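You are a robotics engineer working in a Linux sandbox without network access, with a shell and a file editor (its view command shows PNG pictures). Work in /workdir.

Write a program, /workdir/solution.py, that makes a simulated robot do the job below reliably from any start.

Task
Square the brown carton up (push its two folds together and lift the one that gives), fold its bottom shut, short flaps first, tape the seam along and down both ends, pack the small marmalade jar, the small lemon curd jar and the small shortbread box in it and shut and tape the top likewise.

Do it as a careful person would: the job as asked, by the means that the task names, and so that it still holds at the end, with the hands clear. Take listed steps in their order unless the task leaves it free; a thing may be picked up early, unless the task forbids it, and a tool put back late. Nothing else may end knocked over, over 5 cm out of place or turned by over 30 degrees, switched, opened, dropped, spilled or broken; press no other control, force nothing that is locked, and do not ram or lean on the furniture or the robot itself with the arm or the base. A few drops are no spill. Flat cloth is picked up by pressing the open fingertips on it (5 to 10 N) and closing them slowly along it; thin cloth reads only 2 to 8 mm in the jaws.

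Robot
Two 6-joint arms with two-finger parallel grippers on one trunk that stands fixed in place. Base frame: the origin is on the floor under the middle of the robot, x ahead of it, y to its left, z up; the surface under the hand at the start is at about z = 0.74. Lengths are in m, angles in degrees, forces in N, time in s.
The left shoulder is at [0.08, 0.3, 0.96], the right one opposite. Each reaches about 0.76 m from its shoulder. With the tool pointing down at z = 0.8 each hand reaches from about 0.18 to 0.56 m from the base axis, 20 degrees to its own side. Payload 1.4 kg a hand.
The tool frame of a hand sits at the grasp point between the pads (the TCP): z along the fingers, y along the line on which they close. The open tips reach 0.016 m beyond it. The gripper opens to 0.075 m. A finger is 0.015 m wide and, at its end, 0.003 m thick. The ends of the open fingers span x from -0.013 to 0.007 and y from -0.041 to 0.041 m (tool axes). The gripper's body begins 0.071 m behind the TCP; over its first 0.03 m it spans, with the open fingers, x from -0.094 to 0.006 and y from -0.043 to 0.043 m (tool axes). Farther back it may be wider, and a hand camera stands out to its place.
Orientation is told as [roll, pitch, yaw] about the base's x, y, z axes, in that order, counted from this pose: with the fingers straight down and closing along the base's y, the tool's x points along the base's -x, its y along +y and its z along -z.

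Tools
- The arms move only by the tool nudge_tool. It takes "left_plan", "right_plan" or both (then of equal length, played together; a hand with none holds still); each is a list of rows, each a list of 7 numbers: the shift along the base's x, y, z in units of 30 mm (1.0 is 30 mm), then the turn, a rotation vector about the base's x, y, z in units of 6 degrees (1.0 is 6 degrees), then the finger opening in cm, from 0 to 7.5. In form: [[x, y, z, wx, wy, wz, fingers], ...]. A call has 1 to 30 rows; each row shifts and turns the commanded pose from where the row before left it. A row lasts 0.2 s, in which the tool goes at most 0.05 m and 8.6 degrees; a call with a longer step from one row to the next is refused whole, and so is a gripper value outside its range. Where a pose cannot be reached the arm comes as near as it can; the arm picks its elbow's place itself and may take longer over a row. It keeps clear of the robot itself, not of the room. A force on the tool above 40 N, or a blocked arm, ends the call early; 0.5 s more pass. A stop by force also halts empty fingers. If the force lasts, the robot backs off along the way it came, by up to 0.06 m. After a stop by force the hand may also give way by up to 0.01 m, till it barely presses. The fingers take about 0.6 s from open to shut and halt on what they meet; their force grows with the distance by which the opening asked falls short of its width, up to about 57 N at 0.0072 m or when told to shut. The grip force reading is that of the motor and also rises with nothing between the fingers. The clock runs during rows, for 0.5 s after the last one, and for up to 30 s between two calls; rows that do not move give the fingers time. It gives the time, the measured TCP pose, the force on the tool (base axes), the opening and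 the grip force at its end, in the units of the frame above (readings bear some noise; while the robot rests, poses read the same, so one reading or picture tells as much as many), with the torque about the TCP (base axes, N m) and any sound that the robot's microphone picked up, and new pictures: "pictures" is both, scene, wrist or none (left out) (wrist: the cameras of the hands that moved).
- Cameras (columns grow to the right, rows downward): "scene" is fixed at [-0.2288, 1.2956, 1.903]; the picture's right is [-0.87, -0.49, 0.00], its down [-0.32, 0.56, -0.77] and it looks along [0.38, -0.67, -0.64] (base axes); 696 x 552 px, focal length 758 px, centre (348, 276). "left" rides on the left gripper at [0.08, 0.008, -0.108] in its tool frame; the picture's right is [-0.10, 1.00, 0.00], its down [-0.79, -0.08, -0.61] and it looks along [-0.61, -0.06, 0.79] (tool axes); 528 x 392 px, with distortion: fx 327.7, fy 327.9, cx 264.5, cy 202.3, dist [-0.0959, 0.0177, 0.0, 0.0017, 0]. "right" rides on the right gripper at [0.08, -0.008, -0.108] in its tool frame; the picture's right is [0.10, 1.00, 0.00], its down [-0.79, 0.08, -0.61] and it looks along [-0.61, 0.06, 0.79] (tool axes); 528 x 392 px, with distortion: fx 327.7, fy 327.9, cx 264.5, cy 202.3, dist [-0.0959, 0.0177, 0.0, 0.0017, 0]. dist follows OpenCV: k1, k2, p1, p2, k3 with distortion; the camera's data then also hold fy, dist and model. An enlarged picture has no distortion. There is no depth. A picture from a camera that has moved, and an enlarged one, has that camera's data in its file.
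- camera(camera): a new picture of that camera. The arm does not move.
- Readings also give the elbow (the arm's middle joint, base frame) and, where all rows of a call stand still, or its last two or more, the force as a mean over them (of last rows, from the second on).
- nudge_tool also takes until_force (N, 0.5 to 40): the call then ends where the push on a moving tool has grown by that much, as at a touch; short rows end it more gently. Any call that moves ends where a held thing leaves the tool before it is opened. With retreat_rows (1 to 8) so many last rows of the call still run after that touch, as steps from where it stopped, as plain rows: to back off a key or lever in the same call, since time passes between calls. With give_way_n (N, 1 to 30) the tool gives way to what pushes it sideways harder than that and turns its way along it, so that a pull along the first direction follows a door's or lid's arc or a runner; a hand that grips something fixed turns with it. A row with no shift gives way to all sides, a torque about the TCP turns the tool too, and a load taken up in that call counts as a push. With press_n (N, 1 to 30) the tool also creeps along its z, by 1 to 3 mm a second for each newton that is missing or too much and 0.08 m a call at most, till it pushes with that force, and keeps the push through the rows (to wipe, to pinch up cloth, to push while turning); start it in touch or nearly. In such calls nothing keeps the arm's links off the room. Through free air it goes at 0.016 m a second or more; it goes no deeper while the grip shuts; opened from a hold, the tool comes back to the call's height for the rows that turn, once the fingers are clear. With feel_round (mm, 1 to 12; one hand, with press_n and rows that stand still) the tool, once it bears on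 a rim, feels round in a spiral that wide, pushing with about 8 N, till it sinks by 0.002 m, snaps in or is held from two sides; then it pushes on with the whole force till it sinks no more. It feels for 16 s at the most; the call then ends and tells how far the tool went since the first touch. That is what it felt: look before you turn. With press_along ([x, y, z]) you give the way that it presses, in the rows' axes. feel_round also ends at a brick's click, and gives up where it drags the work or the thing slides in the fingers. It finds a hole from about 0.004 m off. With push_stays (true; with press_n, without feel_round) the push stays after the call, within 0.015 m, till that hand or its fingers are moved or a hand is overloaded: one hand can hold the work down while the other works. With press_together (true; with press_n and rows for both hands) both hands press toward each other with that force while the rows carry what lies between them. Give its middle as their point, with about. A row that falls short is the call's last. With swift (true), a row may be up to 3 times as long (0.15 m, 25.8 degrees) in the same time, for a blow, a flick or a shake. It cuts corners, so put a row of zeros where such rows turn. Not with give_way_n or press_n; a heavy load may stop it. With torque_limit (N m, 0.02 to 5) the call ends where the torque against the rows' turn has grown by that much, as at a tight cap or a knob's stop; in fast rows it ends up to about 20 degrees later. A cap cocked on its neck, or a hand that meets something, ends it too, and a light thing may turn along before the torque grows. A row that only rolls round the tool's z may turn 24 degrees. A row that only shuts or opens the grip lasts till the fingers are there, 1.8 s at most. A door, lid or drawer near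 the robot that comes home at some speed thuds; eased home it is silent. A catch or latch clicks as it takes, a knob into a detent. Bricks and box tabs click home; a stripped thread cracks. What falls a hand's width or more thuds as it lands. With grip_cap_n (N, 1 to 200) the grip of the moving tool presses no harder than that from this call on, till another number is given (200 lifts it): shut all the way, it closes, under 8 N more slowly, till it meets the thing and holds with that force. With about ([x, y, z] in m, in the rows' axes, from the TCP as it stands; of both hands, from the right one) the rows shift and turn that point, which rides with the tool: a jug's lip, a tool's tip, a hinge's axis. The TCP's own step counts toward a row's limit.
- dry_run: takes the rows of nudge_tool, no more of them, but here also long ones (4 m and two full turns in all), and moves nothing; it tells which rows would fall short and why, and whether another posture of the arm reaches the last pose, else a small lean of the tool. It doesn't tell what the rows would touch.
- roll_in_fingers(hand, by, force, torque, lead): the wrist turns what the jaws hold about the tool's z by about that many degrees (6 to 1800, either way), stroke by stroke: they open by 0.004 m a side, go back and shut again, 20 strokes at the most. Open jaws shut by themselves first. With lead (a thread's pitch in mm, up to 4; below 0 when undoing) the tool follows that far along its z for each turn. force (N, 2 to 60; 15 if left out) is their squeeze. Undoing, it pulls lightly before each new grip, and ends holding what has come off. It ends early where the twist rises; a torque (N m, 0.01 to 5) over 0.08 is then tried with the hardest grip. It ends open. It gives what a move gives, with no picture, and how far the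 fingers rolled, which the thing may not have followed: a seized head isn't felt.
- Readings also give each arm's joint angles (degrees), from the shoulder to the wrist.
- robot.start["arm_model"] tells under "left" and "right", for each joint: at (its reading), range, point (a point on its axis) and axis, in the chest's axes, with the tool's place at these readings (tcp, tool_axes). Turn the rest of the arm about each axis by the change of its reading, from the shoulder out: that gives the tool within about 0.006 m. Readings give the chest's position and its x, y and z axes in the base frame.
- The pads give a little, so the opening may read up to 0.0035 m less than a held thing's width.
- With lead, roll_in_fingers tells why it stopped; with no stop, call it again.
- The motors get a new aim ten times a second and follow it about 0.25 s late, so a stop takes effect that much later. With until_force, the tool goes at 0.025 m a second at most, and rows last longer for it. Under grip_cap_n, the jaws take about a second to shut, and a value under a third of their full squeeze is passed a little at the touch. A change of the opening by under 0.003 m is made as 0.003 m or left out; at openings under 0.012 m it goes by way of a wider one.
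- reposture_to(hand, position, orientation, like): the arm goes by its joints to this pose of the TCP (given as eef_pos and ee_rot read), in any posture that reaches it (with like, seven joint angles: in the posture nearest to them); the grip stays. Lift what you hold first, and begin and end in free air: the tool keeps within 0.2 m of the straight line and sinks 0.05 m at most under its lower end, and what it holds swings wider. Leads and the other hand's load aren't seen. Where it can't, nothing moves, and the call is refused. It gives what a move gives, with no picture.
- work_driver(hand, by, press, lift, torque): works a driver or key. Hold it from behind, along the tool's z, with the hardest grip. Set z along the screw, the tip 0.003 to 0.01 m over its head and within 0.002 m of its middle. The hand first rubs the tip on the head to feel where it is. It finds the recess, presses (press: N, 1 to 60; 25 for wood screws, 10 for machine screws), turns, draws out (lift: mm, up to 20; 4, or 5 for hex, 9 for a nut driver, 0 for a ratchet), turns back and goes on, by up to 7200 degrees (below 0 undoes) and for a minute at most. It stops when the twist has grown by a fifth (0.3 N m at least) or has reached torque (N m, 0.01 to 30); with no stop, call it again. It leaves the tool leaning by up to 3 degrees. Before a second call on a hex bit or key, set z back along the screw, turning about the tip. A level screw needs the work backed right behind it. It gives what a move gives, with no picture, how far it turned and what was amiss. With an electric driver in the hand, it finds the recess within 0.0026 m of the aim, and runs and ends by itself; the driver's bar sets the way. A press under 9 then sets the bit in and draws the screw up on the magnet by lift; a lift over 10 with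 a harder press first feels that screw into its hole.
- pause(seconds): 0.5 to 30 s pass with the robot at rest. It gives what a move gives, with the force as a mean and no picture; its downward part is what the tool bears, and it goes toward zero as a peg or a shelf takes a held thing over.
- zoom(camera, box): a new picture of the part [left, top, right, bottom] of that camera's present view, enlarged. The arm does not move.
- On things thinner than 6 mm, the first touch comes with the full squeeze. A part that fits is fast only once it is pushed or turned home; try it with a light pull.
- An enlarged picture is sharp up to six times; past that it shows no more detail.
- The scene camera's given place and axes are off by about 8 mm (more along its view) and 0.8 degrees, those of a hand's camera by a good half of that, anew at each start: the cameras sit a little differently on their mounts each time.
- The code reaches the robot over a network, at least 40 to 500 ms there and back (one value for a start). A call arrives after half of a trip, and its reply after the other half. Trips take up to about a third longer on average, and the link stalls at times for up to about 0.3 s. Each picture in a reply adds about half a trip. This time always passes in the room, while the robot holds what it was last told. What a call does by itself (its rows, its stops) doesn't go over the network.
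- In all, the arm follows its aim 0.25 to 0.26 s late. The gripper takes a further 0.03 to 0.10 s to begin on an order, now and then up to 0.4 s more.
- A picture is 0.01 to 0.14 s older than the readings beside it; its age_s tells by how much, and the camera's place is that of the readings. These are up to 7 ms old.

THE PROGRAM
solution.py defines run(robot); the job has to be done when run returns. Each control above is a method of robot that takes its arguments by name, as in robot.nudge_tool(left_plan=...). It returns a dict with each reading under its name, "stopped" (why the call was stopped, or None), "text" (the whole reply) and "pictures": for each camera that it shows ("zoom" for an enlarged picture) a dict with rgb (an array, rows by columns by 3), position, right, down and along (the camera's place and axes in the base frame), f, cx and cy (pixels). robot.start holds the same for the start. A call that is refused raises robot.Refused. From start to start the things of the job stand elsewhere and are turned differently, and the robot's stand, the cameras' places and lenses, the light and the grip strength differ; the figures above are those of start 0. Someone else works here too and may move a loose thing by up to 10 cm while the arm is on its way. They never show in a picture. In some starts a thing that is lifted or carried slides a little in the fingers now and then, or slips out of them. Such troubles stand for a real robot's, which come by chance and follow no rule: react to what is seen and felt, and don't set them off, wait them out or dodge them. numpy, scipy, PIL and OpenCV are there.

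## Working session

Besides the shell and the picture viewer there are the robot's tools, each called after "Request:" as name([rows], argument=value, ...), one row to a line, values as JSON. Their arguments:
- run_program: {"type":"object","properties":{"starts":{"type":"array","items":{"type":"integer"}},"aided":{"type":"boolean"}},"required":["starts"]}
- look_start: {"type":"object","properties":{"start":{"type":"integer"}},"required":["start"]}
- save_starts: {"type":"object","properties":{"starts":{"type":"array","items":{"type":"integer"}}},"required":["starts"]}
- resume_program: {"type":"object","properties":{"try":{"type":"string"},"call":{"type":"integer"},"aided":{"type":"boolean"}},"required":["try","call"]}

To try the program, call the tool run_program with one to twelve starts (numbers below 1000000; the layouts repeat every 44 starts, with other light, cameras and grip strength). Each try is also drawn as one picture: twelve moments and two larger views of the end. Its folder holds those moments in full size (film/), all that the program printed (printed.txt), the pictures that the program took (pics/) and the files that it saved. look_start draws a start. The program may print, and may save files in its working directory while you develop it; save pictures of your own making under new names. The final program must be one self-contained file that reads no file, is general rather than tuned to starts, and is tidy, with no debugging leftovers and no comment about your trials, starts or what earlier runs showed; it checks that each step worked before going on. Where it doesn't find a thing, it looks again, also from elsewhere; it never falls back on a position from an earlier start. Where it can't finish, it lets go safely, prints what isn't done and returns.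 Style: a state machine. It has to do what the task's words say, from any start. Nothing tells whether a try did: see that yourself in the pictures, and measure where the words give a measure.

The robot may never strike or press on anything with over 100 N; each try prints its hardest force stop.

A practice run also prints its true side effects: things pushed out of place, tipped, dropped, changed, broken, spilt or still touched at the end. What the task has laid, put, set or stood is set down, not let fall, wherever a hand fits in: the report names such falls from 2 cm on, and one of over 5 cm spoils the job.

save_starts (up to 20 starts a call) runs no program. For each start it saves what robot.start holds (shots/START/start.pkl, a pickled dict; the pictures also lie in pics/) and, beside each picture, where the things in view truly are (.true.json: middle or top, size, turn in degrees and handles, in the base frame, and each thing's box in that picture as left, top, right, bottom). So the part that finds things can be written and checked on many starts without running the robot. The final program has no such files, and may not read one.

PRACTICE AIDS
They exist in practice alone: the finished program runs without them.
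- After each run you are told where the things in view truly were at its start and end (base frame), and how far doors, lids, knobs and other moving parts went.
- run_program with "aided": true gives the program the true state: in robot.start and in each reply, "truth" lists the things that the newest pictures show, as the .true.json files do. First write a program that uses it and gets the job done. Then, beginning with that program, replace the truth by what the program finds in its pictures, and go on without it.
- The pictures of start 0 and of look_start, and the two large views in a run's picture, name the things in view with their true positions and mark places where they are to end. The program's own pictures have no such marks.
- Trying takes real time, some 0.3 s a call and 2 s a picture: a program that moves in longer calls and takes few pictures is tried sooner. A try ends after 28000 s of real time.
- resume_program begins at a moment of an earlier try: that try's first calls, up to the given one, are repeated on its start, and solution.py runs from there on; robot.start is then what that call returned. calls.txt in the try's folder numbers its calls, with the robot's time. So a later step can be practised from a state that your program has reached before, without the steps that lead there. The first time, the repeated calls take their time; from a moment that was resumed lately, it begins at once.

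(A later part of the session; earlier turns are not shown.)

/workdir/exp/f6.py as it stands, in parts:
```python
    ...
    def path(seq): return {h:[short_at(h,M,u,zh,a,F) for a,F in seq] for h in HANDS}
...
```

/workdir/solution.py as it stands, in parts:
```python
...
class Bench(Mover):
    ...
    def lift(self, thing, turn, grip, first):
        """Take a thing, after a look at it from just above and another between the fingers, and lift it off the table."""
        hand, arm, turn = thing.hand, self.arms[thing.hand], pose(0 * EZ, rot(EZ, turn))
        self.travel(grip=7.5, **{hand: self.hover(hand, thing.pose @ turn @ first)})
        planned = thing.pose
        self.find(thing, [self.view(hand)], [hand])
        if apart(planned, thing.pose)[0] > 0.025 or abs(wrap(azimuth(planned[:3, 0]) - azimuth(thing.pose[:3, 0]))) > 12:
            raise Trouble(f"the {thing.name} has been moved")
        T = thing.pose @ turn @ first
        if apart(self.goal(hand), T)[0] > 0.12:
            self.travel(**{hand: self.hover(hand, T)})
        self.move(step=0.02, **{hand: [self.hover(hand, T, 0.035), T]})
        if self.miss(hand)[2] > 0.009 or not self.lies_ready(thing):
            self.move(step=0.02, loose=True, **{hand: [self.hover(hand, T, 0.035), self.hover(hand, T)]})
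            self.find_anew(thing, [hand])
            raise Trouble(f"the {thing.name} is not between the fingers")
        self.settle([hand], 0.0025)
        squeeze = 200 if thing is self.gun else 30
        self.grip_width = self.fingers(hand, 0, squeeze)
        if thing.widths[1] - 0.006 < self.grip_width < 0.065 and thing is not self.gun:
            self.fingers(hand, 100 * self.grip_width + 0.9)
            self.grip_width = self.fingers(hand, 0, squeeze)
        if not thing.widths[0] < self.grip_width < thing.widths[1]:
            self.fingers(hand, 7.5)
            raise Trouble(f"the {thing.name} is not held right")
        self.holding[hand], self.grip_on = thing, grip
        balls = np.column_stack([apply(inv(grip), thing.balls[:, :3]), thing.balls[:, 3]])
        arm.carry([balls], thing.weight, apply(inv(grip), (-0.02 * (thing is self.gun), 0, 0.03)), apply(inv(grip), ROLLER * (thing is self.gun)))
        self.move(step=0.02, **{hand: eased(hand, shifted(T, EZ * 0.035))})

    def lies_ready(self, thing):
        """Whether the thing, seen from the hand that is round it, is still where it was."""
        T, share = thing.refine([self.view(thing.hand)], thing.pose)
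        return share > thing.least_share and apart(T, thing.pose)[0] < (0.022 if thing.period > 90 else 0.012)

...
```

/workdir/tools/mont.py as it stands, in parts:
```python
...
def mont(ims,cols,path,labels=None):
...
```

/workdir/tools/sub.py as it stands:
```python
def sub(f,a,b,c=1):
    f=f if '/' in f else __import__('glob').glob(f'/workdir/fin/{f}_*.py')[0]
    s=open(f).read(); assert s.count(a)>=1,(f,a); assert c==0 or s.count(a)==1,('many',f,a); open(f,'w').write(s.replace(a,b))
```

View /workdir/view/m.png

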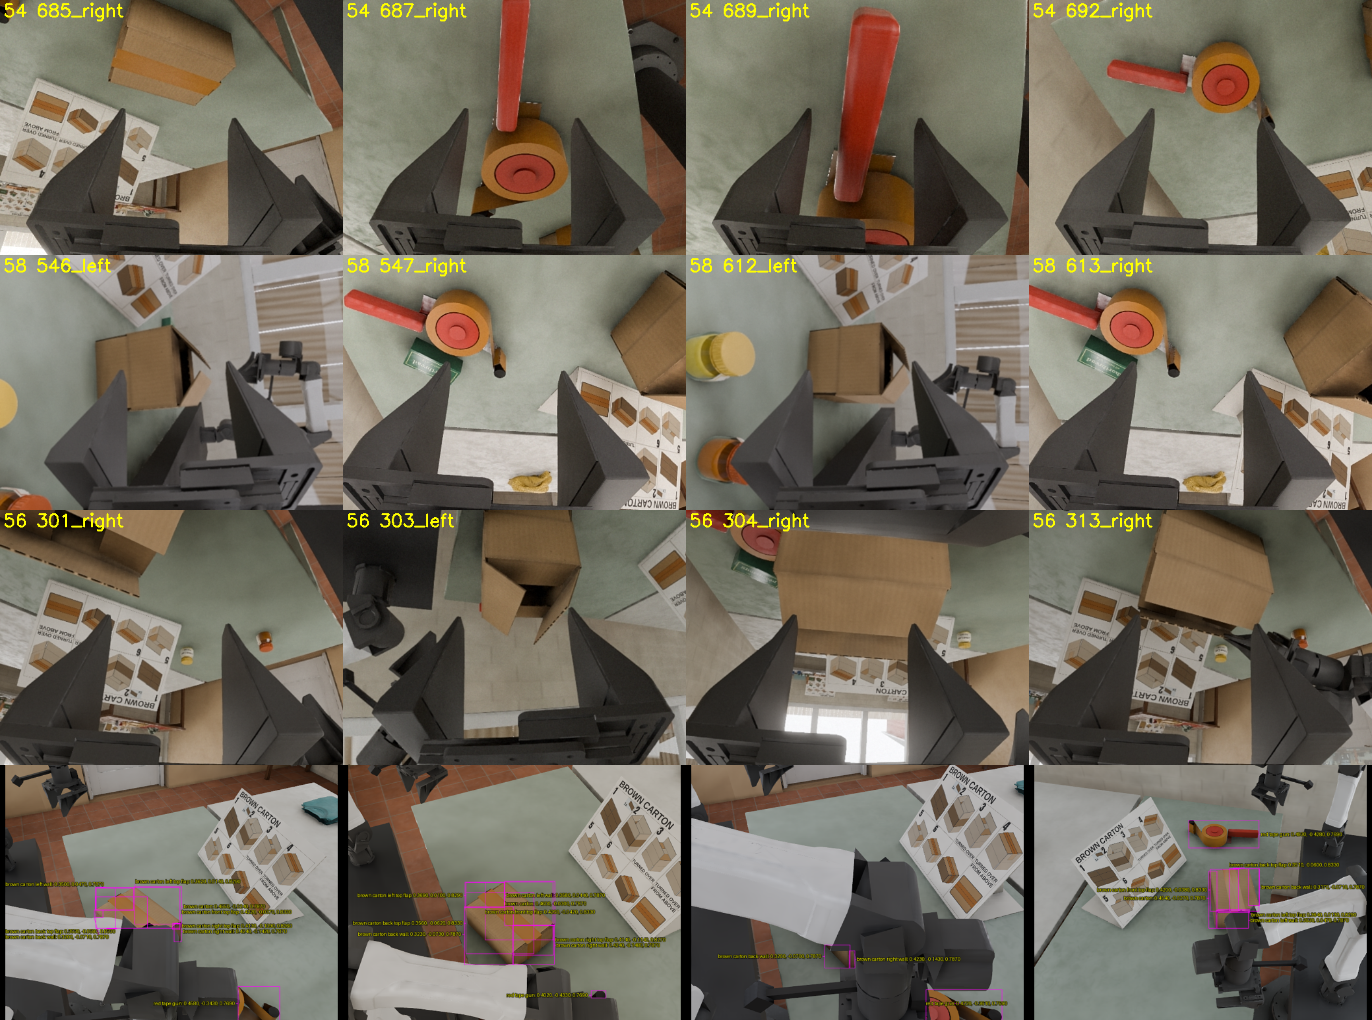

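```bash
cd /workdir; sed -n '/def steer/,/def roll_over/p' fin/g_job.py; python3 - <<'E'
exec(open('/workdir/tools/sub.py').read())
sub('f','or not self.lies_ready(thing):','or (thing is not self.gun and not self.lies_ready(thing)):')
sub('f','''"""Take a thing, after a look at it from just above and another between the fingers, and lift it off the table."""''','''"""Take a thing, after a look at it from just above and a check between the fingers, and lift it off the table."""''')
sub('f','''"""Whether the thing, seen from the hand that is round it, is still where it was."""''','''"""Whether an item, seen from the hand that is round it, is still where it was."""''')
E
cat fin/[a-g]_*.py > solution.py; diff clean_100.py solution.py; timeout 90 python3 tools/fj.py 25 2>&1 | tail -3 | cut -c1-200; python3 - <<'E'
import cv2,glob,sys,os
sys.path.insert(0,'/workdir/tools')
from mont import mont
ims=[]
for r in ('100_start57','098_start48','098_start53'):
    fs=sorted(glob.glob(f'/workdir/runs/{r}/pics/*.png'),key=lambda f:int(os.path.basename(f).split('_')[0]))[-9:]
    def card(f):
        im=cv2.imread(f).astype(int); return ((im[...,2]>im[...,1]*1.15)&(im[...,1]>im[...,0]*1.2)).mean()
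    for f in sorted(fs,key=card)[-4:]:
        im=cv2.imread(f)[...,::-1].copy(); cv2.putText(im,r[-2:]+' '+os.path.basename(f)[:-4],(5,25),0,.9,(255,255,0),2); ims.append(cv2.resize(im,None,fx=.65,fy=.65))
mont(ims,4,'/workdir/view/m.png')
E
```

```text
    def steering_goal(self):
        return vec(min(0.38, self.spot - 0.11), 0.0, -92) if self.box.sealed else self.taping_place()

    def work_zone(self):
        """The part of the table that the carton and the hands need."""
        x = self.folding_place()[0]
        blocks = [block(on_table(x, 0), (-0.3, -0.26, -0.1), (0.18, 0.31, 0.3))]
        if self.box is None:
            now, goal = self.flat_place(), self.squaring_place()
            for share in np.linspace(0, 1, 9):
                blocks.append(block(on_table(*(now + share * wrap(goal - now))), (-0.2, -0.14, -0.1), (0.2, 0.14, 0.3)))
        return blocks

    def in_the_way(self, thing):
        return (distance_to(self.work_zone(), apply(thing.pose, thing.balls[:, :3])) - thing.balls[:, 3]).min() < 0

    def gun_is_home(self):
        return self.gun_home is None or (apart(self.gun.pose, self.gun_home)[0] < 0.035 and apart(self.gun.pose, self.gun_home)[1] < 20)

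    # Getting ready

    def survey(self):
        """Look the table over, calibrate the arms by the pictures, and find everything."""
        views = self.survey_views(vec(0.01, -0.01, 0.012) * self.setbacks["survey"])
        calibrate(self.arms, views)
        for arm in self.arms.values():
            arm.goal = arm.place(self.last)
            arm.q = arm.joints(arm.goal)
        self.find_table(views)
        things = (self.flat, self.leaflet, self.gun, *self.items[::-1])
        for thing in things:
            thing.pose = None
        for thing in things:
            if not self.search(thing, views):
                raise Trouble(f"the {thing.name} is not seen")
        self.orient_flat(views)
        self.travel(**REST)
        self.spot, self.leaflet_home = self.free_reach(), self.leaflet.pose

    def free_reach(self):
        """How far ahead the middle of the table is free."""
        foot = apply(self.leaflet.pose, [(0, y, 0) for y in np.linspace(-0.21, 0.21, 22)])
        return (foot[:, 0] + 1.5 * np.maximum(np.abs(foot[:, 1] + 0.02) - 0.12, 0)).min()

    def leaflet_shift(self):
        return apply(inv(self.leaflet_home), self.leaflet.pose[:3, 3])[0]

    def push_leaflet(self):
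        """Slide the leaflet back by its foot, not so far as to put it out of its place."""
        frame, blocks = self.leaflet.pose, self.obstacles(self.leaflet)
        way = min(MOST_LEAFLET_SHIFT - self.leaflet_shift(), LEAST_ROOM + 0.02 - self.spot)

        def finger(hand, side, ahead, height=0.024):
            return frame @ tip(vec(ahead + 0.008, side * SIDE[hand], height), leaning(heading(-20 * SIDE[hand]), 38))

        sides = {h: max((0.12, 0.15, 0.09, 0.18), key=lambda side: min(0.02, self.room(h, finger(h, side, -0.015), blocks, 0))) for h in HANDS}
        self.travel(grip=0, settle=0.003, **{h: finger(h, sides[h], -0.015) for h in HANDS})
        self.move(step=0.006, **{h: finger(h, sides[h], way) for h in HANDS})
        self.move(**{h: finger(h, sides[h], way - 0.03, 0.05) for h in HANDS})
        self.leaflet.pose = shifted(frame, frame[:3, 0] * way)
        self.spot = self.free_reach()
        self.find(self.leaflet, self.look(self.leaflet.pose[:3, 3], HANDS), HANDS)
        self.spot = self.free_reach()
        if apply(inv(frame), self.leaflet.pose[:3, 3])[0] < way / 3:
            raise Trouble("the leaflet does not slide")

    def plan_item(self, thing, blocks, must_be_handy=False):
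        """Move an item well clear of the blocks and the other things, if possible to where it can be taken with the fingers upright."""
        def cost(T):
            reach = norm((T[:3, 3] - shoulder(thing.hand)) * LEVEL)
            return apart(T, thing.pose)[0] + 5 * max(0, reach - 0.45) + 0.05 * (T[:3, 0] @ outward(thing.hand, T[:3, 3]))

        def places():
            return self.free_places(thing, blocks + grown(self.obstacles(thing)[:-2], 0.025), range(0, 360, 30), cost)

        grips, rolls = [item_grip(thing, pitch) for pitch in range(-20, 51, 10)], (0, 12, -12, 24, -24) if thing.period > 90 else (0,)
        return self.plan_shift(thing, grips, places, self.packing_grip(thing) if must_be_handy else None, rolls)

    def plan_gun(self, grips, next_grip, blocks):
        """Move the gun clear of the blocks to where it can be taken with the next grip, and as near as can be to the hand's own side."""
        def cost(T):
            return apart(T, on_table(0.36, -0.42))[0] + abs(T[1, 0]) / 20 + (0.1 * abs(T[:3, 0] @ outward("right", T[:3, 3])) if regrip else 0)

        def places():
            return self.free_places(self.gun, blocks + grown(self.obstacles(self.gun)[:-2], 0.015), range(0, 360, 10), cost)

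        regrip = next_grip is not grips[0]
        return self.plan_shift(self.gun, grips, places, next_grip)

    def gun_is_ready(self):
        return self.gun_home is not None and not self.in_the_way(self.gun) and self.takes(self.gun, [TAPING_GRIP])

    def make_room(self):
        """Move one thing out of the work's way. The gun changes its grip as it goes: for that it has to lie sideways to the arm."""
        def plans():
            if not self.gun_is_ready():
                yield self.plan_gun([TAPING_GRIP], TAPING_GRIP, zone)
                yield self.plan_gun(CARRYING_GRIPS, TAPING_GRIP, zone)
                yield not self.takes(self.gun, [TAPING_GRIP]) and self.plan_gun(CARRYING_GRIPS, TAPING_GRIP, [])
            for thing in sorted(filter(self.in_the_way, self.items), key=lambda t: t.pose[0, 3]):
                yield self.plan_item(thing, zone)
            for blocks in () if self.gun_is_ready() else (zone, []):
                yield self.plan_item(self.items[0], blocks + grown(self.items[0].blocks() + self.gun.blocks(), 0.04))
            for thing in filter(self.in_the_way, self.items):
                yield from self.plans_to_free(thing, zone)

        zone = self.work_zone()
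        self.shift(plans())

    def lift(self, thing, *way):
        super().lift(thing, *way)
        if thing is self.gun and self.gun_home is None:
            self.gun_home = thing.pose

    def drag_flat(self):
        """Slide the flat carton, under a fingertip of each hand, toward where it can be squared up."""
        self.see_flat()
        now, goal, blocks = self.flat_place(), self.squaring_place(), self.obstacles(self.flat)
        if any(map(self.in_the_way, self.items)):
            return
        turn = wrap(goal[2] - now[2])
        if abs(turn) > 50:
            goal, turn = vec(min(0.37, self.spot - 0.225), 0, 0), math.copysign(min(60, abs(turn) - 20), turn)
        shares = np.linspace(0, 1, 3 + int(abs(turn) / 12))
        paths = {}
        for hand in HANDS:
            s = SIDE[hand]
            tips = [vec(*(now + t * (goal - now))[:2], TABLE + 0.011) + s * 0.092 * heading(90 + (t - 0.5) * turn) for t in shares]
            options = [[tip(p, leaning(heading(-s * bearing), slant)) for p in tips] for bearing in (50, 70, 90, 110) for slant in (25, 35)]
            paths[hand] = max(options, key=lambda path: min(min(self.room(hand, T, blocks, 0), joint_margin(hand, T) / 400) for T in path))

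        def sliding(path):
            return [(B, 2.4 * unit(B[:3, 3] - A[:3, 3] + 1e-6) - EZ * 8) for A, B in zip(path, path[1:])] + [(path[-1], -EZ * 8)]

        self.travel(grip=0, **{h: shifted(p[0], EZ * 0.03) for h, p in paths.items()})
        self.move(step=0.012, **{h: [p[0], (p[0], -EZ * 8)] for h, p in paths.items()})
        self.move(step=0.012, **{h: sliding(p) for h, p in paths.items()})
        self.move(**{h: [p[-1], shifted(p[-1], EZ * 0.04)] for h, p in paths.items()})
        self.flat.pose = on_table(*goal[:2], now[2] + turn)
        self.see_flat()

    # Squaring up

    def square_up(self):
        """Stop the left fold with one hand, push the right fold at it with the other, and lift the right fold as it gives."""
        self.see_flat()
        if not self.near(self.flat_place(), self.squaring_place(), 0.035, 9):
            return
        frame = self.flat.pose

        def move(step=0.012, **paths):
            self.move(step=step, **{h: placed(frame, p) for h, p in paths.items()})

        def tip_at(hand):
            return tip_of(inv(frame) @ self.at(hand))

        stop, pusher = tip(vec(-0.182, 0, 0), aim(lean(EX, 48), -EY)), tip(vec(0.19, 0, 0), aim(lean(-EX, 35), -EY))
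        self.travel(grip=0, settle=0.003, left=frame @ shifted(stop, EZ * 0.025), right=frame @ shifted(pusher, EZ * 0.025))
        move(0.008, left=shifted(stop, -EZ * 0.008), right=shifted(pusher, -EZ * 0.008))
        stop, pusher = shifted(stop, EZ * tip_at("left")[2]), shifted(pusher, EZ * (tip_at("right")[2] + 0.005))
        move(left=(stop, -EZ * 8), right=pusher)
        move(0.006, right=shifted(pusher, -EX * 0.036))
        pusher = shifted(pusher, EX * (tip_at("right")[0] - 0.184) - EZ * 0.002)
        self.move(grip=0.8, rest=3, right=frame @ pusher)
        move(right=(pusher, -EZ * 4))
        move(left=(stop, EX * 3 - EZ * 8), right=(shifted(pusher, -EX * 0.004), -EX * 9 - EZ * 2))
        pusher = shifted(pusher, EX * (tip_at("right")[0] - tip_of(pusher)[0] + 0.002))

        def raised(angle, along=0.0, down=0.0):
            fold = 0.14 * vec(cos(angle), 0, sin(angle))
            return shifted(pusher, fold - vec(0.14, 0, 0.005)), -unit(fold + 0.2 * EX) * along - EZ * down

        move(left=(stop, EX * 21 - EZ * 8), right=(pusher, -EX * 25 - EZ * 2))
        move(0.006, right=raised(12, 25))
        move(0.008, left=[(stop, EX * push - EZ * 8) for push in (10, 6)], right=[raised(20, 14), raised(30, 9)])
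        move(left=(stop, EX * 3 - EZ * 8), right=[raised(40, 7), *(raised(angle, 6) for angle in (50, 60, 70, 80)), raised(88, down=6)])
        move(0.03, left=[shifted(stop, vec(-0.02, 0, 0.02)), shifted(stop, vec(-0.1, 0, 0.13))])
        move(right=[raised(angle, down=6) for angle in (98, 105, 113, 120, 128, 135)])
        move(right=[raised(125, down=3), raised(115, down=2), raised(105), shifted(raised(95)[0], EZ * 0.005), shifted(raised(80)[0], EZ * 0.05)])
        self.box = Box((*apply(frame, (-0.057, -0.0455, 0))[:2], self.flat_place()[2]), TALL, True, 10)
        self.take_stock()

    def stand_up(self):
        """Take the lying carton by its upper flap and stand it on the table, that end up."""
        box = self.box
        along, slant, tilts = ((0.045, 42, ((28, 0.02, 22), (26, 0, 20), (17, 0, 13), (8, 0, 6), (0, 0, 0))) if box.depth == TALL else
                               (0.03, 25, ((52, 0.012, 42), (40, 0.008, 30), (36, 0, 27), (24, 0, 18), (12, 0, 9), (0, 0, 0))))
        frame = box.back_frame()

        def reaching(cramp, off=vec(0.01, -0.005, 0.048)):
            return frame @ shifted(pinching(along, 0.045, slant, -22 - 8 * cramp), off - EY * (0.003 + 0.004 * cramp))

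        cramp = self.cramp(lambda amount: [("right", reaching(amount))])
        T = reaching(cramp, 0 * EZ)
        self.travel(grip=6, settle=0.003, right=reaching(cramp))
        self.move(step=0.015, right=T)
        self.pinch("right")
        box.lying, box.place = False, self.folding_place()
        goal = box.frame()
        edge = apply(goal, (0, -SHORT, -box.depth))
        path = [shifted(turned(goal, edge, goal[:3, 0], tilt), EZ * height) @ pinching(along, 0.045, slant, own - tilt) for tilt, height, own in tilts]
        lifted = [shifted(T, EZ * 0.03)] + [pose(T[:3, 3] + EZ * 0.1, frame[:3, :3] @ pinching(along, 0, slant, -48)[:3, :3])] * (box.depth == TALL)
        self.move(step=0.02, right=lifted + path[:-4])
        self.move(step=0.012, right=path[-4:])
        self.settle(["right"], 0.003, 1)
        if box.depth == TALL:
            self.plant()
        else:
            self.move(right=(self.goal("right"), -EZ * 4))
            self.unpinch("right")
        self.see_box()

    # Folding the flaps

    def pinch(self, hand):
        if not 0.001 < self.fingers(hand, 0) < 0.006:
            self.fingers(hand, 5)
            raise Trouble(f"the {hand} hand has not got the flap")
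        self.holding[hand] = "flap"

    def unpinch(self, hand, opening=6):
        self.move(loose=True, **{hand: self.goal(hand)})
        self.fingers(hand, opening)
        self.holding[hand] = None

    def plant(self):
        """Press the held carton down and draw it a little nearer, so that its front wall bears on the table too. The flap leans out."""
        along, across = self.box.frame()[:3, :2].T
        T = shifted(self.goal("right"), EZ * max(0, self.miss("right")[2] - 0.004))
        self.move(step=0.003, right=[(T, -EZ * 7), (shifted(turned(T, T[:3, 3], along, -3), -across * 0.006), -across * 2 - EZ * 7)])

    def lean_out(self, hand):
        """Lean the held back flap outward, so that the short flaps pass its edges. Drawing the packed carton leans it in."""
        frame = self.box.frame()
        self.move(step=0.004, **{hand: (turned(self.at(hand), apply(frame, EY * SHORT), frame[:3, 0], -8), -EZ * 4)})

    def hold_back_flap(self):
        """Pinch the back flap with the right hand and draw the carton to where its flaps are folded."""
        box, hold = self.box, pinching(0.045, 0.045, 42, 0)
        T = box.back_frame() @ pinching(0.045, 0.045, 42, box.flaps["back"])
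        self.travel(grip=6, settle=0.003, right=shifted(T, -0.06 * T[:3, 2]))
        self.move(step=0.02, right=T)
        self.pinch("right")
        box.place, box.flaps["back"] = self.folding_place(), 0.0
        self.move(step=0.012, deg=3, right=[(box.frame() @ hold, -EZ * 2), (box.frame() @ hold, -EZ * 4)])

    def bring_back(self):
        self.hold_back_flap()
        self.unpinch("right")
        self.see_box()

    def fold_left(self):
        """With the right hand holding the back flap, fold the left one in. A push far from the held wall would only shear the tube."""
        box = self.box
        if not self.holding["right"]:
            self.hold_back_flap()
            if box.depth == TALL:
                self.plant()
            else:
                self.lean_out("right")
            self.see_box()
        frame = box.back_frame()
        along = (0.05 if box.depth == TALL else 0.035) + (0, -0.005, 0.005, -0.01, 0)[self.setbacks["fold_left"]]

        def finger(angle, force=0.0, gap=0.0):
            return placed(frame, on_short_flap("left", angle, force, gap, along))

        self.travel(grip=0, settle=0.002, left=finger(0, gap=0.02)[0])
        box.place, box.skew, box.begun = vec(*frame[:2, 3], box.place[2]), 0.0, True
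        self.move(step=0.01, left=[finger(angle, min(4, angle / 5)) for angle in (0, 15, 30, 45, 60, 75, 90, 100)])
        self.move(left=[finger(75, gap=0.01), shifted(finger(50, gap=0.02)[0], frame[:3, :3] @ vec(-0.06, 0, 0.02))])
        box.flaps["left"] = 53.0
        self.unpinch("right")
        self.see_box()
        if box.flaps["left"] < 35:
            raise Trouble("the left flap has not folded")

    def crease_left(self):
        """Squeeze the left flap right round against its wall, so that it springs back no further than level."""
        box, frame = self.box, self.box.frame()
        first = min(box.flaps["left"] - 3, 60)
        above, _, opening = creasing(first, aside=EZ * 0.03)
        self.travel(grip=opening, settle=0.003, left=frame @ above)
        self.move(step=0.012, left=placed(frame, [creasing(first), creasing(70, 2), *(creasing(angle, 3) for angle in (90, 105, 120, 135))]))
        self.move(step=0.004, rest=2, loose=True, left=placed(frame, [creasing(150, 1), creasing(160), creasing(172)]))
        self.move(step=0.02, loose=True, left=placed(frame, [*map(creasing, (150, 130, 105)), creasing(80, aside=EZ * 0.01), creasing(80, aside=vec(-0.02, 0, 0.045))]))
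        box.flaps["left"] = 90.0
        self.see_box()
        if box.flaps["left"] < 75:
            raise Trouble("the left flap springs back")
        box.creased = True

    def fold_right(self):
        """With the left hand holding the back flap, fold the right flap in and trap it under the back flap."""
        box = self.box
        frame, first = box.back_frame(), box.flaps["back"] if box.flaps["back"] > 12 else 0.0

        def held(angle, down=5.0):
            return holding_back(angle), -EZ * down

        T = frame @ held(first)[0]
        self.travel(grip=5, settle=0.003, left=shifted(T, -0.06 * T[:3, 2]))
        self.move(step=0.02, left=T)
        self.pinch("left")
        if box.flaps["right"] < 75 or first < 25:
            box.place = self.folding_place() if not self.near(box.place, self.folding_place(), 0.02, 8) else vec(*frame[:2, 3], box.place[2])
            frame = box.frame()
            self.move(step=0.012, deg=3, left=placed(frame, [held(0, 2), held(0, 4)]))
            if box.depth == LOW:
                self.lean_out("left")
            box.flaps["back"] = 0.0
            self.see_box()
            seen, first = box.frame(), max(0.0, box.flaps["right"] - 10)
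            self.travel(grip=0, settle=0.003, right=seen @ on_short_flap("right", first, gap=0.02)[0])
            self.move(step=0.015, right=placed(seen, [on_short_flap("right", a, min(a / 15, 2 + a / 35)) for a in np.linspace(first, 100, 8)]))
            self.move(step=0.012, left=placed(frame, [held(angle) for angle in (15, 30, 44)]))
            self.move(right=[shifted(self.goal("right"), seen[:3, :3] @ way) for way in (vec(0, -0.015, 0.03), vec(0.01, -0.015, 0.085), vec(0.07, -0.08, 0.09))])
        box.place, box.flaps["back"], box.flaps["right"] = self.taping_place(), 40.0, 88.0
        self.pinch_frame = box.frame()
        beyond = shifted(self.pinch_frame, self.pinch_frame[:3, 0] * self.back_stroke())
        self.move(step=0.01, deg=3, left=placed(beyond, [held(44, 2.5), held(44)]))
        self.see_box()
        if box.flaps["right"] < 60 or box.flaps["back"] < 20:
            raise Trouble("the right flap is not held down")

    def back_stroke(self):
        return (0.006, 0.003, 0.009)[self.setbacks["fold_long"] % 3] * (self.box.depth == TALL)

    def fold_front(self):
        """Push the front flap down against the left hand's hold, reaching deeper until it has come half way.

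        Drawing the open tube shears it till a short flap's corner wedges the hinge, so the left hand strokes back during the push."""
        frame, hold = self.box.frame(), self.goal("left")
        along, across, first = frame[:3, 0], frame[:3, 1], max(0.0, self.box.flaps["front"] - 8)
        felt = self.pinch_frame[:3, 3] + self.miss("left") - frame[:3, 3]
        further = np.clip(felt @ across, 0, 0.01)

        def push(stages, deeper, stroke=1.0, step=0.012):
            T = shifted(hold, -along * self.back_stroke() * stroke)
            pushes = placed(shifted(frame, across * (further + deeper)), [on_front_flap(angle, force) for angle, force in stages])
            braces = [(-0.8 * across * (force @ across + 150 * deeper), (tip_of(U) - tip_of(T)) * LEVEL) for U, force in pushes]
            self.move(step=step, left=[(T, np.r_[force - EZ * 7, np.cross(lever, force)]) for force, lever in braces], right=pushes)

        self.travel(grip=0, settle=0.003, right=frame @ on_front_flap(min(first, 25), gap=0.02)[0])
        push([(min(first, 25), 0)], 0, 0)
        for deeper in (0.008, 0.016, 0.024, 0.032):
            push([(20, 3), (33, 5)], deeper, 0)
            push([(35, 6)], deeper, step=0.002)
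            push([(45, 6.5)], deeper)
            if self.miss("right") @ across + deeper > -0.001:
                break
        push([(60, 8), (75, 9), (90, 12)], min(deeper - 0.002, 0.01))
        if abs(self.miss("right")[2]) > 0.014 or self.miss("right") @ across < -0.02:
            raise Trouble("the front flap does not go down")

    def fold_long(self):
        """Fold the front flap down with the right hand, then the back flap with the left, which ends up holding both."""
        box, frame = self.box, self.box.frame()
        across = frame[:3, 1]
        self.fold_front()
        eased_off = self.pinch_frame @ holding_back(25)
        self.move(step=0.012, left=(eased_off, -EZ))
        self.unpinch("left", 3)
        self.move(left=shifted(eased_off, -0.055 * eased_off[:3, 2]))
        box.flaps.update(front=90.0, back=25.0)
        self.travel(grip=4.6, left=frame @ shifted(across_seam(22, gap=0.015), EZ * 0.02))
        self.move(left=frame @ across_seam(22, gap=0.01))
        self.settle(["left"], 0.003, 1)
        box.touch_up(self.view("left"))
        frame, front = box.frame(), self.goal("right")
        left = [(shifted(across_seam(angle, roll), -EY * sway), pushing("back", angle) * force)
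                for angle, roll, sway, force in ((22, -10, 0, 0), (32, -10, 0.002, 2), (45, -10, 0.005, 5), (60, -10, 0.006, 7), (75, -10, 0.005, 9), (90, -8, 0.003, 11))]
        right = [(front, across * brace - EZ * force) for brace, force in ((0, 12), (0, 13), (2, 13), (2, 13), (1, 13), (0, 9))]
        self.move(step=0.012, left=placed(frame, left + [(across_seam(90), -EZ * 16)]), right=right)
        if abs(self.miss("left")[2]) > 0.014 or self.miss("left") @ across > 0.018:
            raise Trouble("the back flap does not go down")
        self.move(right=[front, shifted(front, EZ * 0.03), shifted(front, frame[:3, :3] @ vec(0.07, -0.03, 0.05))])
        self.move(deg=3, left=(frame @ across_seam(90, slant=42), -EZ * 15))
        box.flaps["back"], self.holding["left"] = 90.0, "seam"
        self.see_box()
        if min(box.flaps["front"], box.flaps["back"]) < 70:
            raise Trouble("the long flaps are not both down")
        if box.depth == TALL:
            self.true_up()

    def true_up(self):
        """Push on the ends of both long flaps at once. That brings them into line, and the walls square, before they are taped."""
        frame, hold = self.box.frame(), self.goal("left")
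        clear = frame @ at_flap_ends(0.015)[0]
        self.travel(grip=2.4, settle=0.003, right=clear)
        forces = (0, 4, 8, 4, 0)
        self.move(step=0.006, left=[(hold, frame[:3, 0] * force / 2 - EZ * 14) for force in forces], right=placed(frame, [at_flap_ends(0, force) for force in forces]))
        self.move(right=[clear, shifted(clear, EZ * 0.03)])
        self.see_box()

    # Taping

    def take_gun(self):
        """Pick the gun up and bring its roller near the carton's right end."""
        box, gun = self.box, self.gun
        if not self.takes(gun, [TAPING_GRIP]):
            return self.make_room()
        self.lift(gun, *self.takes(gun, [TAPING_GRIP])[0])
        self.move(right=eased("right", shifted(self.goal("right"), EZ * 0.08)))
        if not self.holding["left"]:
            self.see_box()
            T = box.frame() @ tip(vec(-0.075, 0, 0.004), leaning(EX, 38))
            self.travel(grip=4.6, left=shifted(T, EZ * 0.025))
            self.move(step=0.01, left=[(T, -EZ * 2), (T, -EZ * 14)])
            self.holding["left"] = "seam"
        self.travel(right=box.frame() @ taping(-0.17, -0.03, 5)[0])
        self.check_held(gun)

    def tape(self):
        """Lay a strip up the right end and along the seam while the left hand holds the carton, and cut it beyond the left end."""
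        box, gun = self.box, self.gun
        frame, hold, press = box.frame(), self.goal("left"), 10 + 2 * min(2, self.setbacks["tape"] + box.strips // 2)

        def roll(stations, braces=(), step=0.006, rest=0):
            holder = {"left": [(hold, frame[:3, 0] * force - EZ * 14) for force in braces]} if braces else {}
            self.move(step=step, rest=rest, right=placed(frame, stations), **holder)
            return apply(inv(frame) @ self.at("right") @ inv(TAPING_GRIP), ROLLER) * vec(-1, 1, 1) - EZ * 0.002

        roll([taping(-0.14, -0.052, 5)], step=0.015)
        self.settle(["right"])
        self.heard = ""
        wall = roll([taping(-0.116, -0.052, 5), taping(-0.112, -0.052, 5, 7)], (0, 3.5), rest=1)[0]
        if not -0.135 < wall < -0.09:
            raise Trouble("the roller does not meet the carton's end")
        climb = ((-0.003, -0.01, 8, 7), (-0.003, 0.002, 10, 7), (-0.001, 0.015, 13, 3), (0.011, 0.028, 15, 1))
        roll([taping(wall + run, *rest) for run, *rest in climb], (3.5, 3.5, 2, 0))
        end_taped, self.heard = "rip" in self.heard, ""
        top = min(roll([taping(wall + 0.025, 0.028, 20), taping(wall + 0.025, 0.012, 22), taping(wall + 0.025, 0.012, 22, 1, 6)])[2], 0.03)
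        if min(top, roll([taping(wall + 0.03, top, 23, 1, press), taping(wall + 0.058, top, 30, 1, press)])[2]) < -0.01:
            raise Trouble("the roller is not on the carton's top")
        if "rip" not in self.heard:
            raise Trouble("the tape has not taken on the carton's top")
        end_taped = end_taped and "snap" not in self.heard
        self.move(step=0.04, deg=8, left=[hold, *(shifted(hold, frame[:3, :3] @ way) for way in (vec(-0.03, 0, 0.02), vec(-0.16, 0, 0.06)))])
        self.holding["left"] = None
        self.travel(left=REST["left"])
        self.heard = ""
        roll([taping(wall + 0.11, top, 40, 0, press), taping(wall + 0.215, top, 45, 0, press), taping(wall + 0.235, top, 45), taping(wall + 0.255, top - 0.03, 45)], step=0.008)
        seam_taped = "rip" in self.heard
        for slant in (25, 10, -5, -20):
            if "snap" not in self.heard:
                roll([taping(wall + 0.255, top - 0.03, slant)], step=0.03)
        box.taped["right"], box.strips = end_taped and seam_taped, box.strips + seam_taped
        if box.taped["right"] and not box.taped["left"]:
            box.swap_ends()
        self.unsure = not all(box.taped.values())
        roll([taping(0.165, 0, 15), taping(0.16, 0.07, 15), taping(-0.1, 0.09, 15)], step=0.04)
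        self.set_down(gun, gun.pose)
        if not (end_taped and seam_taped):
            raise Trouble("the tape has not taken on the carton's " + ("seam" if end_taped else "end"))

    def inspect_seam(self):
        """See that the strips cover the whole seam. If they do not, another one is laid."""
        box = self.box
        if box.bare_length(self.see_box()) > 0.02 and box.strips < MOST_STRIPS:
            box.taped["right"] = False
            raise Trouble("a part of the seam is bare")
        box.sealed = True

    def steer(self):
        """Turn and shift the shut carton by two opposite corners, as far toward its goal as one stroke goes."""
        box, goal = self.box, self.steering_goal()
        if box.sealed and abs(wrap(goal[2] - box.place[2])) > 90:
            box.swap_ends()
        turn = (goal[2] - box.place[2] + 120) % 360 - 120
        way, options = math.copysign(1, turn), []
        for diagonal, bearing in ((-9.6, box.place[2] + 45), (9.6, box.place[2] - 45)):
            bearing = 90 + wrap(bearing - 90, 180)
            stroke = way * np.clip(47 - way * (bearing - 90), 0, abs(turn))
            options.append((abs(stroke) - 100 * (abs(bearing - 90) > 55) - abs(bearing - 90) / 99, diagonal, bearing, stroke))
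        _, diagonal, bearing, stroke = max(options)
        tall = box.depth == TALL
        end = vec(*(goal[:2] if stroke == turn else (min(0.345 if tall else 0.37, self.spot - 0.145), 0)), box.place[2] + stroke)

        def stations(hand, share, gap, cramp, height=-0.038, force=0.0):
            at = bearing + share * stroke
            foot = vec(*(box.place + share * (end - box.place))[:2], TABLE)
            return shifted(round_corner(hand, at, diagonal, box.depth + height, gap, cramp), foot), -SIDE[hand] * force * heading(at + diagonal)

        force, shares = 2.5 if tall else 4.0, np.linspace(0, 1, 3 + int(abs(stroke) / 12))
        cramp = self.cramp(lambda amount: [(h, stations(h, share, 0.018, amount)[0]) for h in HANDS for share in (0, 1)])
        self.travel(grip=6, **{h: stations(h, 0, 0.02, cramp, 0.02)[0] for h in HANDS})
        self.move(**{h: stations(h, 0, 0.016, cramp) for h in HANDS})
        self.move(step=0.01, rest=1, loose=True, **{h: [stations(h, 0, 0, cramp, force=push) for push in (0, force)] for h in HANDS})
        self.move(step=0.02, deg=7, loose=True, **{h: [stations(h, share, 0, cramp, force=force) for share in shares[1:]] for h in HANDS})
        self.move(step=0.02, loose=True, **{h: [stations(h, 1, 0.003, cramp), stations(h, 1, 0.016, cramp), stations(h, 1, 0.02, cramp, 0.02)] for h in HANDS})
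        box.place = end
        self.see_box()

    def roll_over(self):
1248c1248
<         """Take a thing, after a look at it from just above and another between the fingers, and lift it off the table."""
---
>         """Take a thing, after a look at it from just above and a check between the fingers, and lift it off the table."""
1259c1259
<         if self.miss(hand)[2] > 0.009 or not self.lies_ready(thing):
---
>         if self.miss(hand)[2] > 0.009 or (thing is not self.gun and not self.lies_ready(thing)):
1278c1278
<         """Whether the thing, seen from the hand that is round it, is still where it was."""
---
>         """Whether an item, seen from the hand that is round it, is still where it was."""
== start 25
Done.
25 spot 0.67 t 892 calls 370 pics 103 cpu 21 
```

View /workdir/view/m.png

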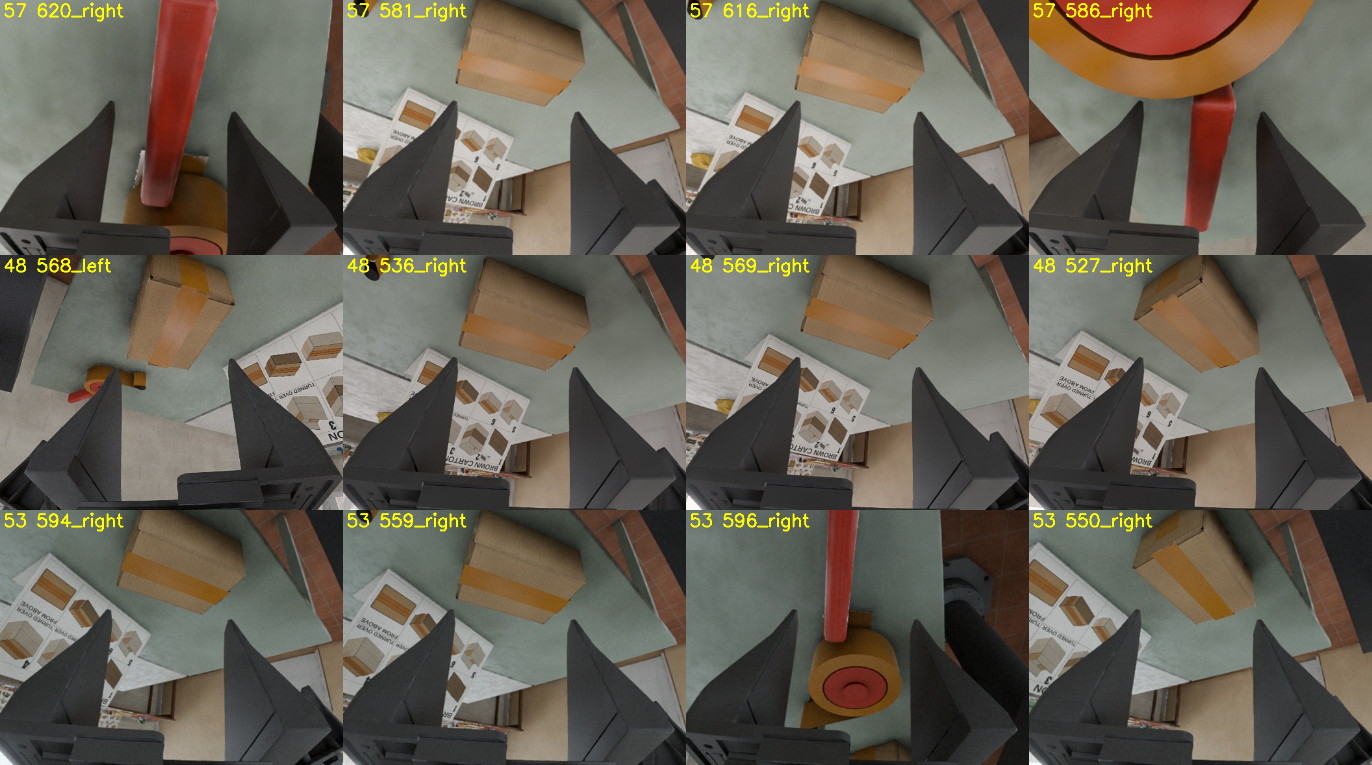

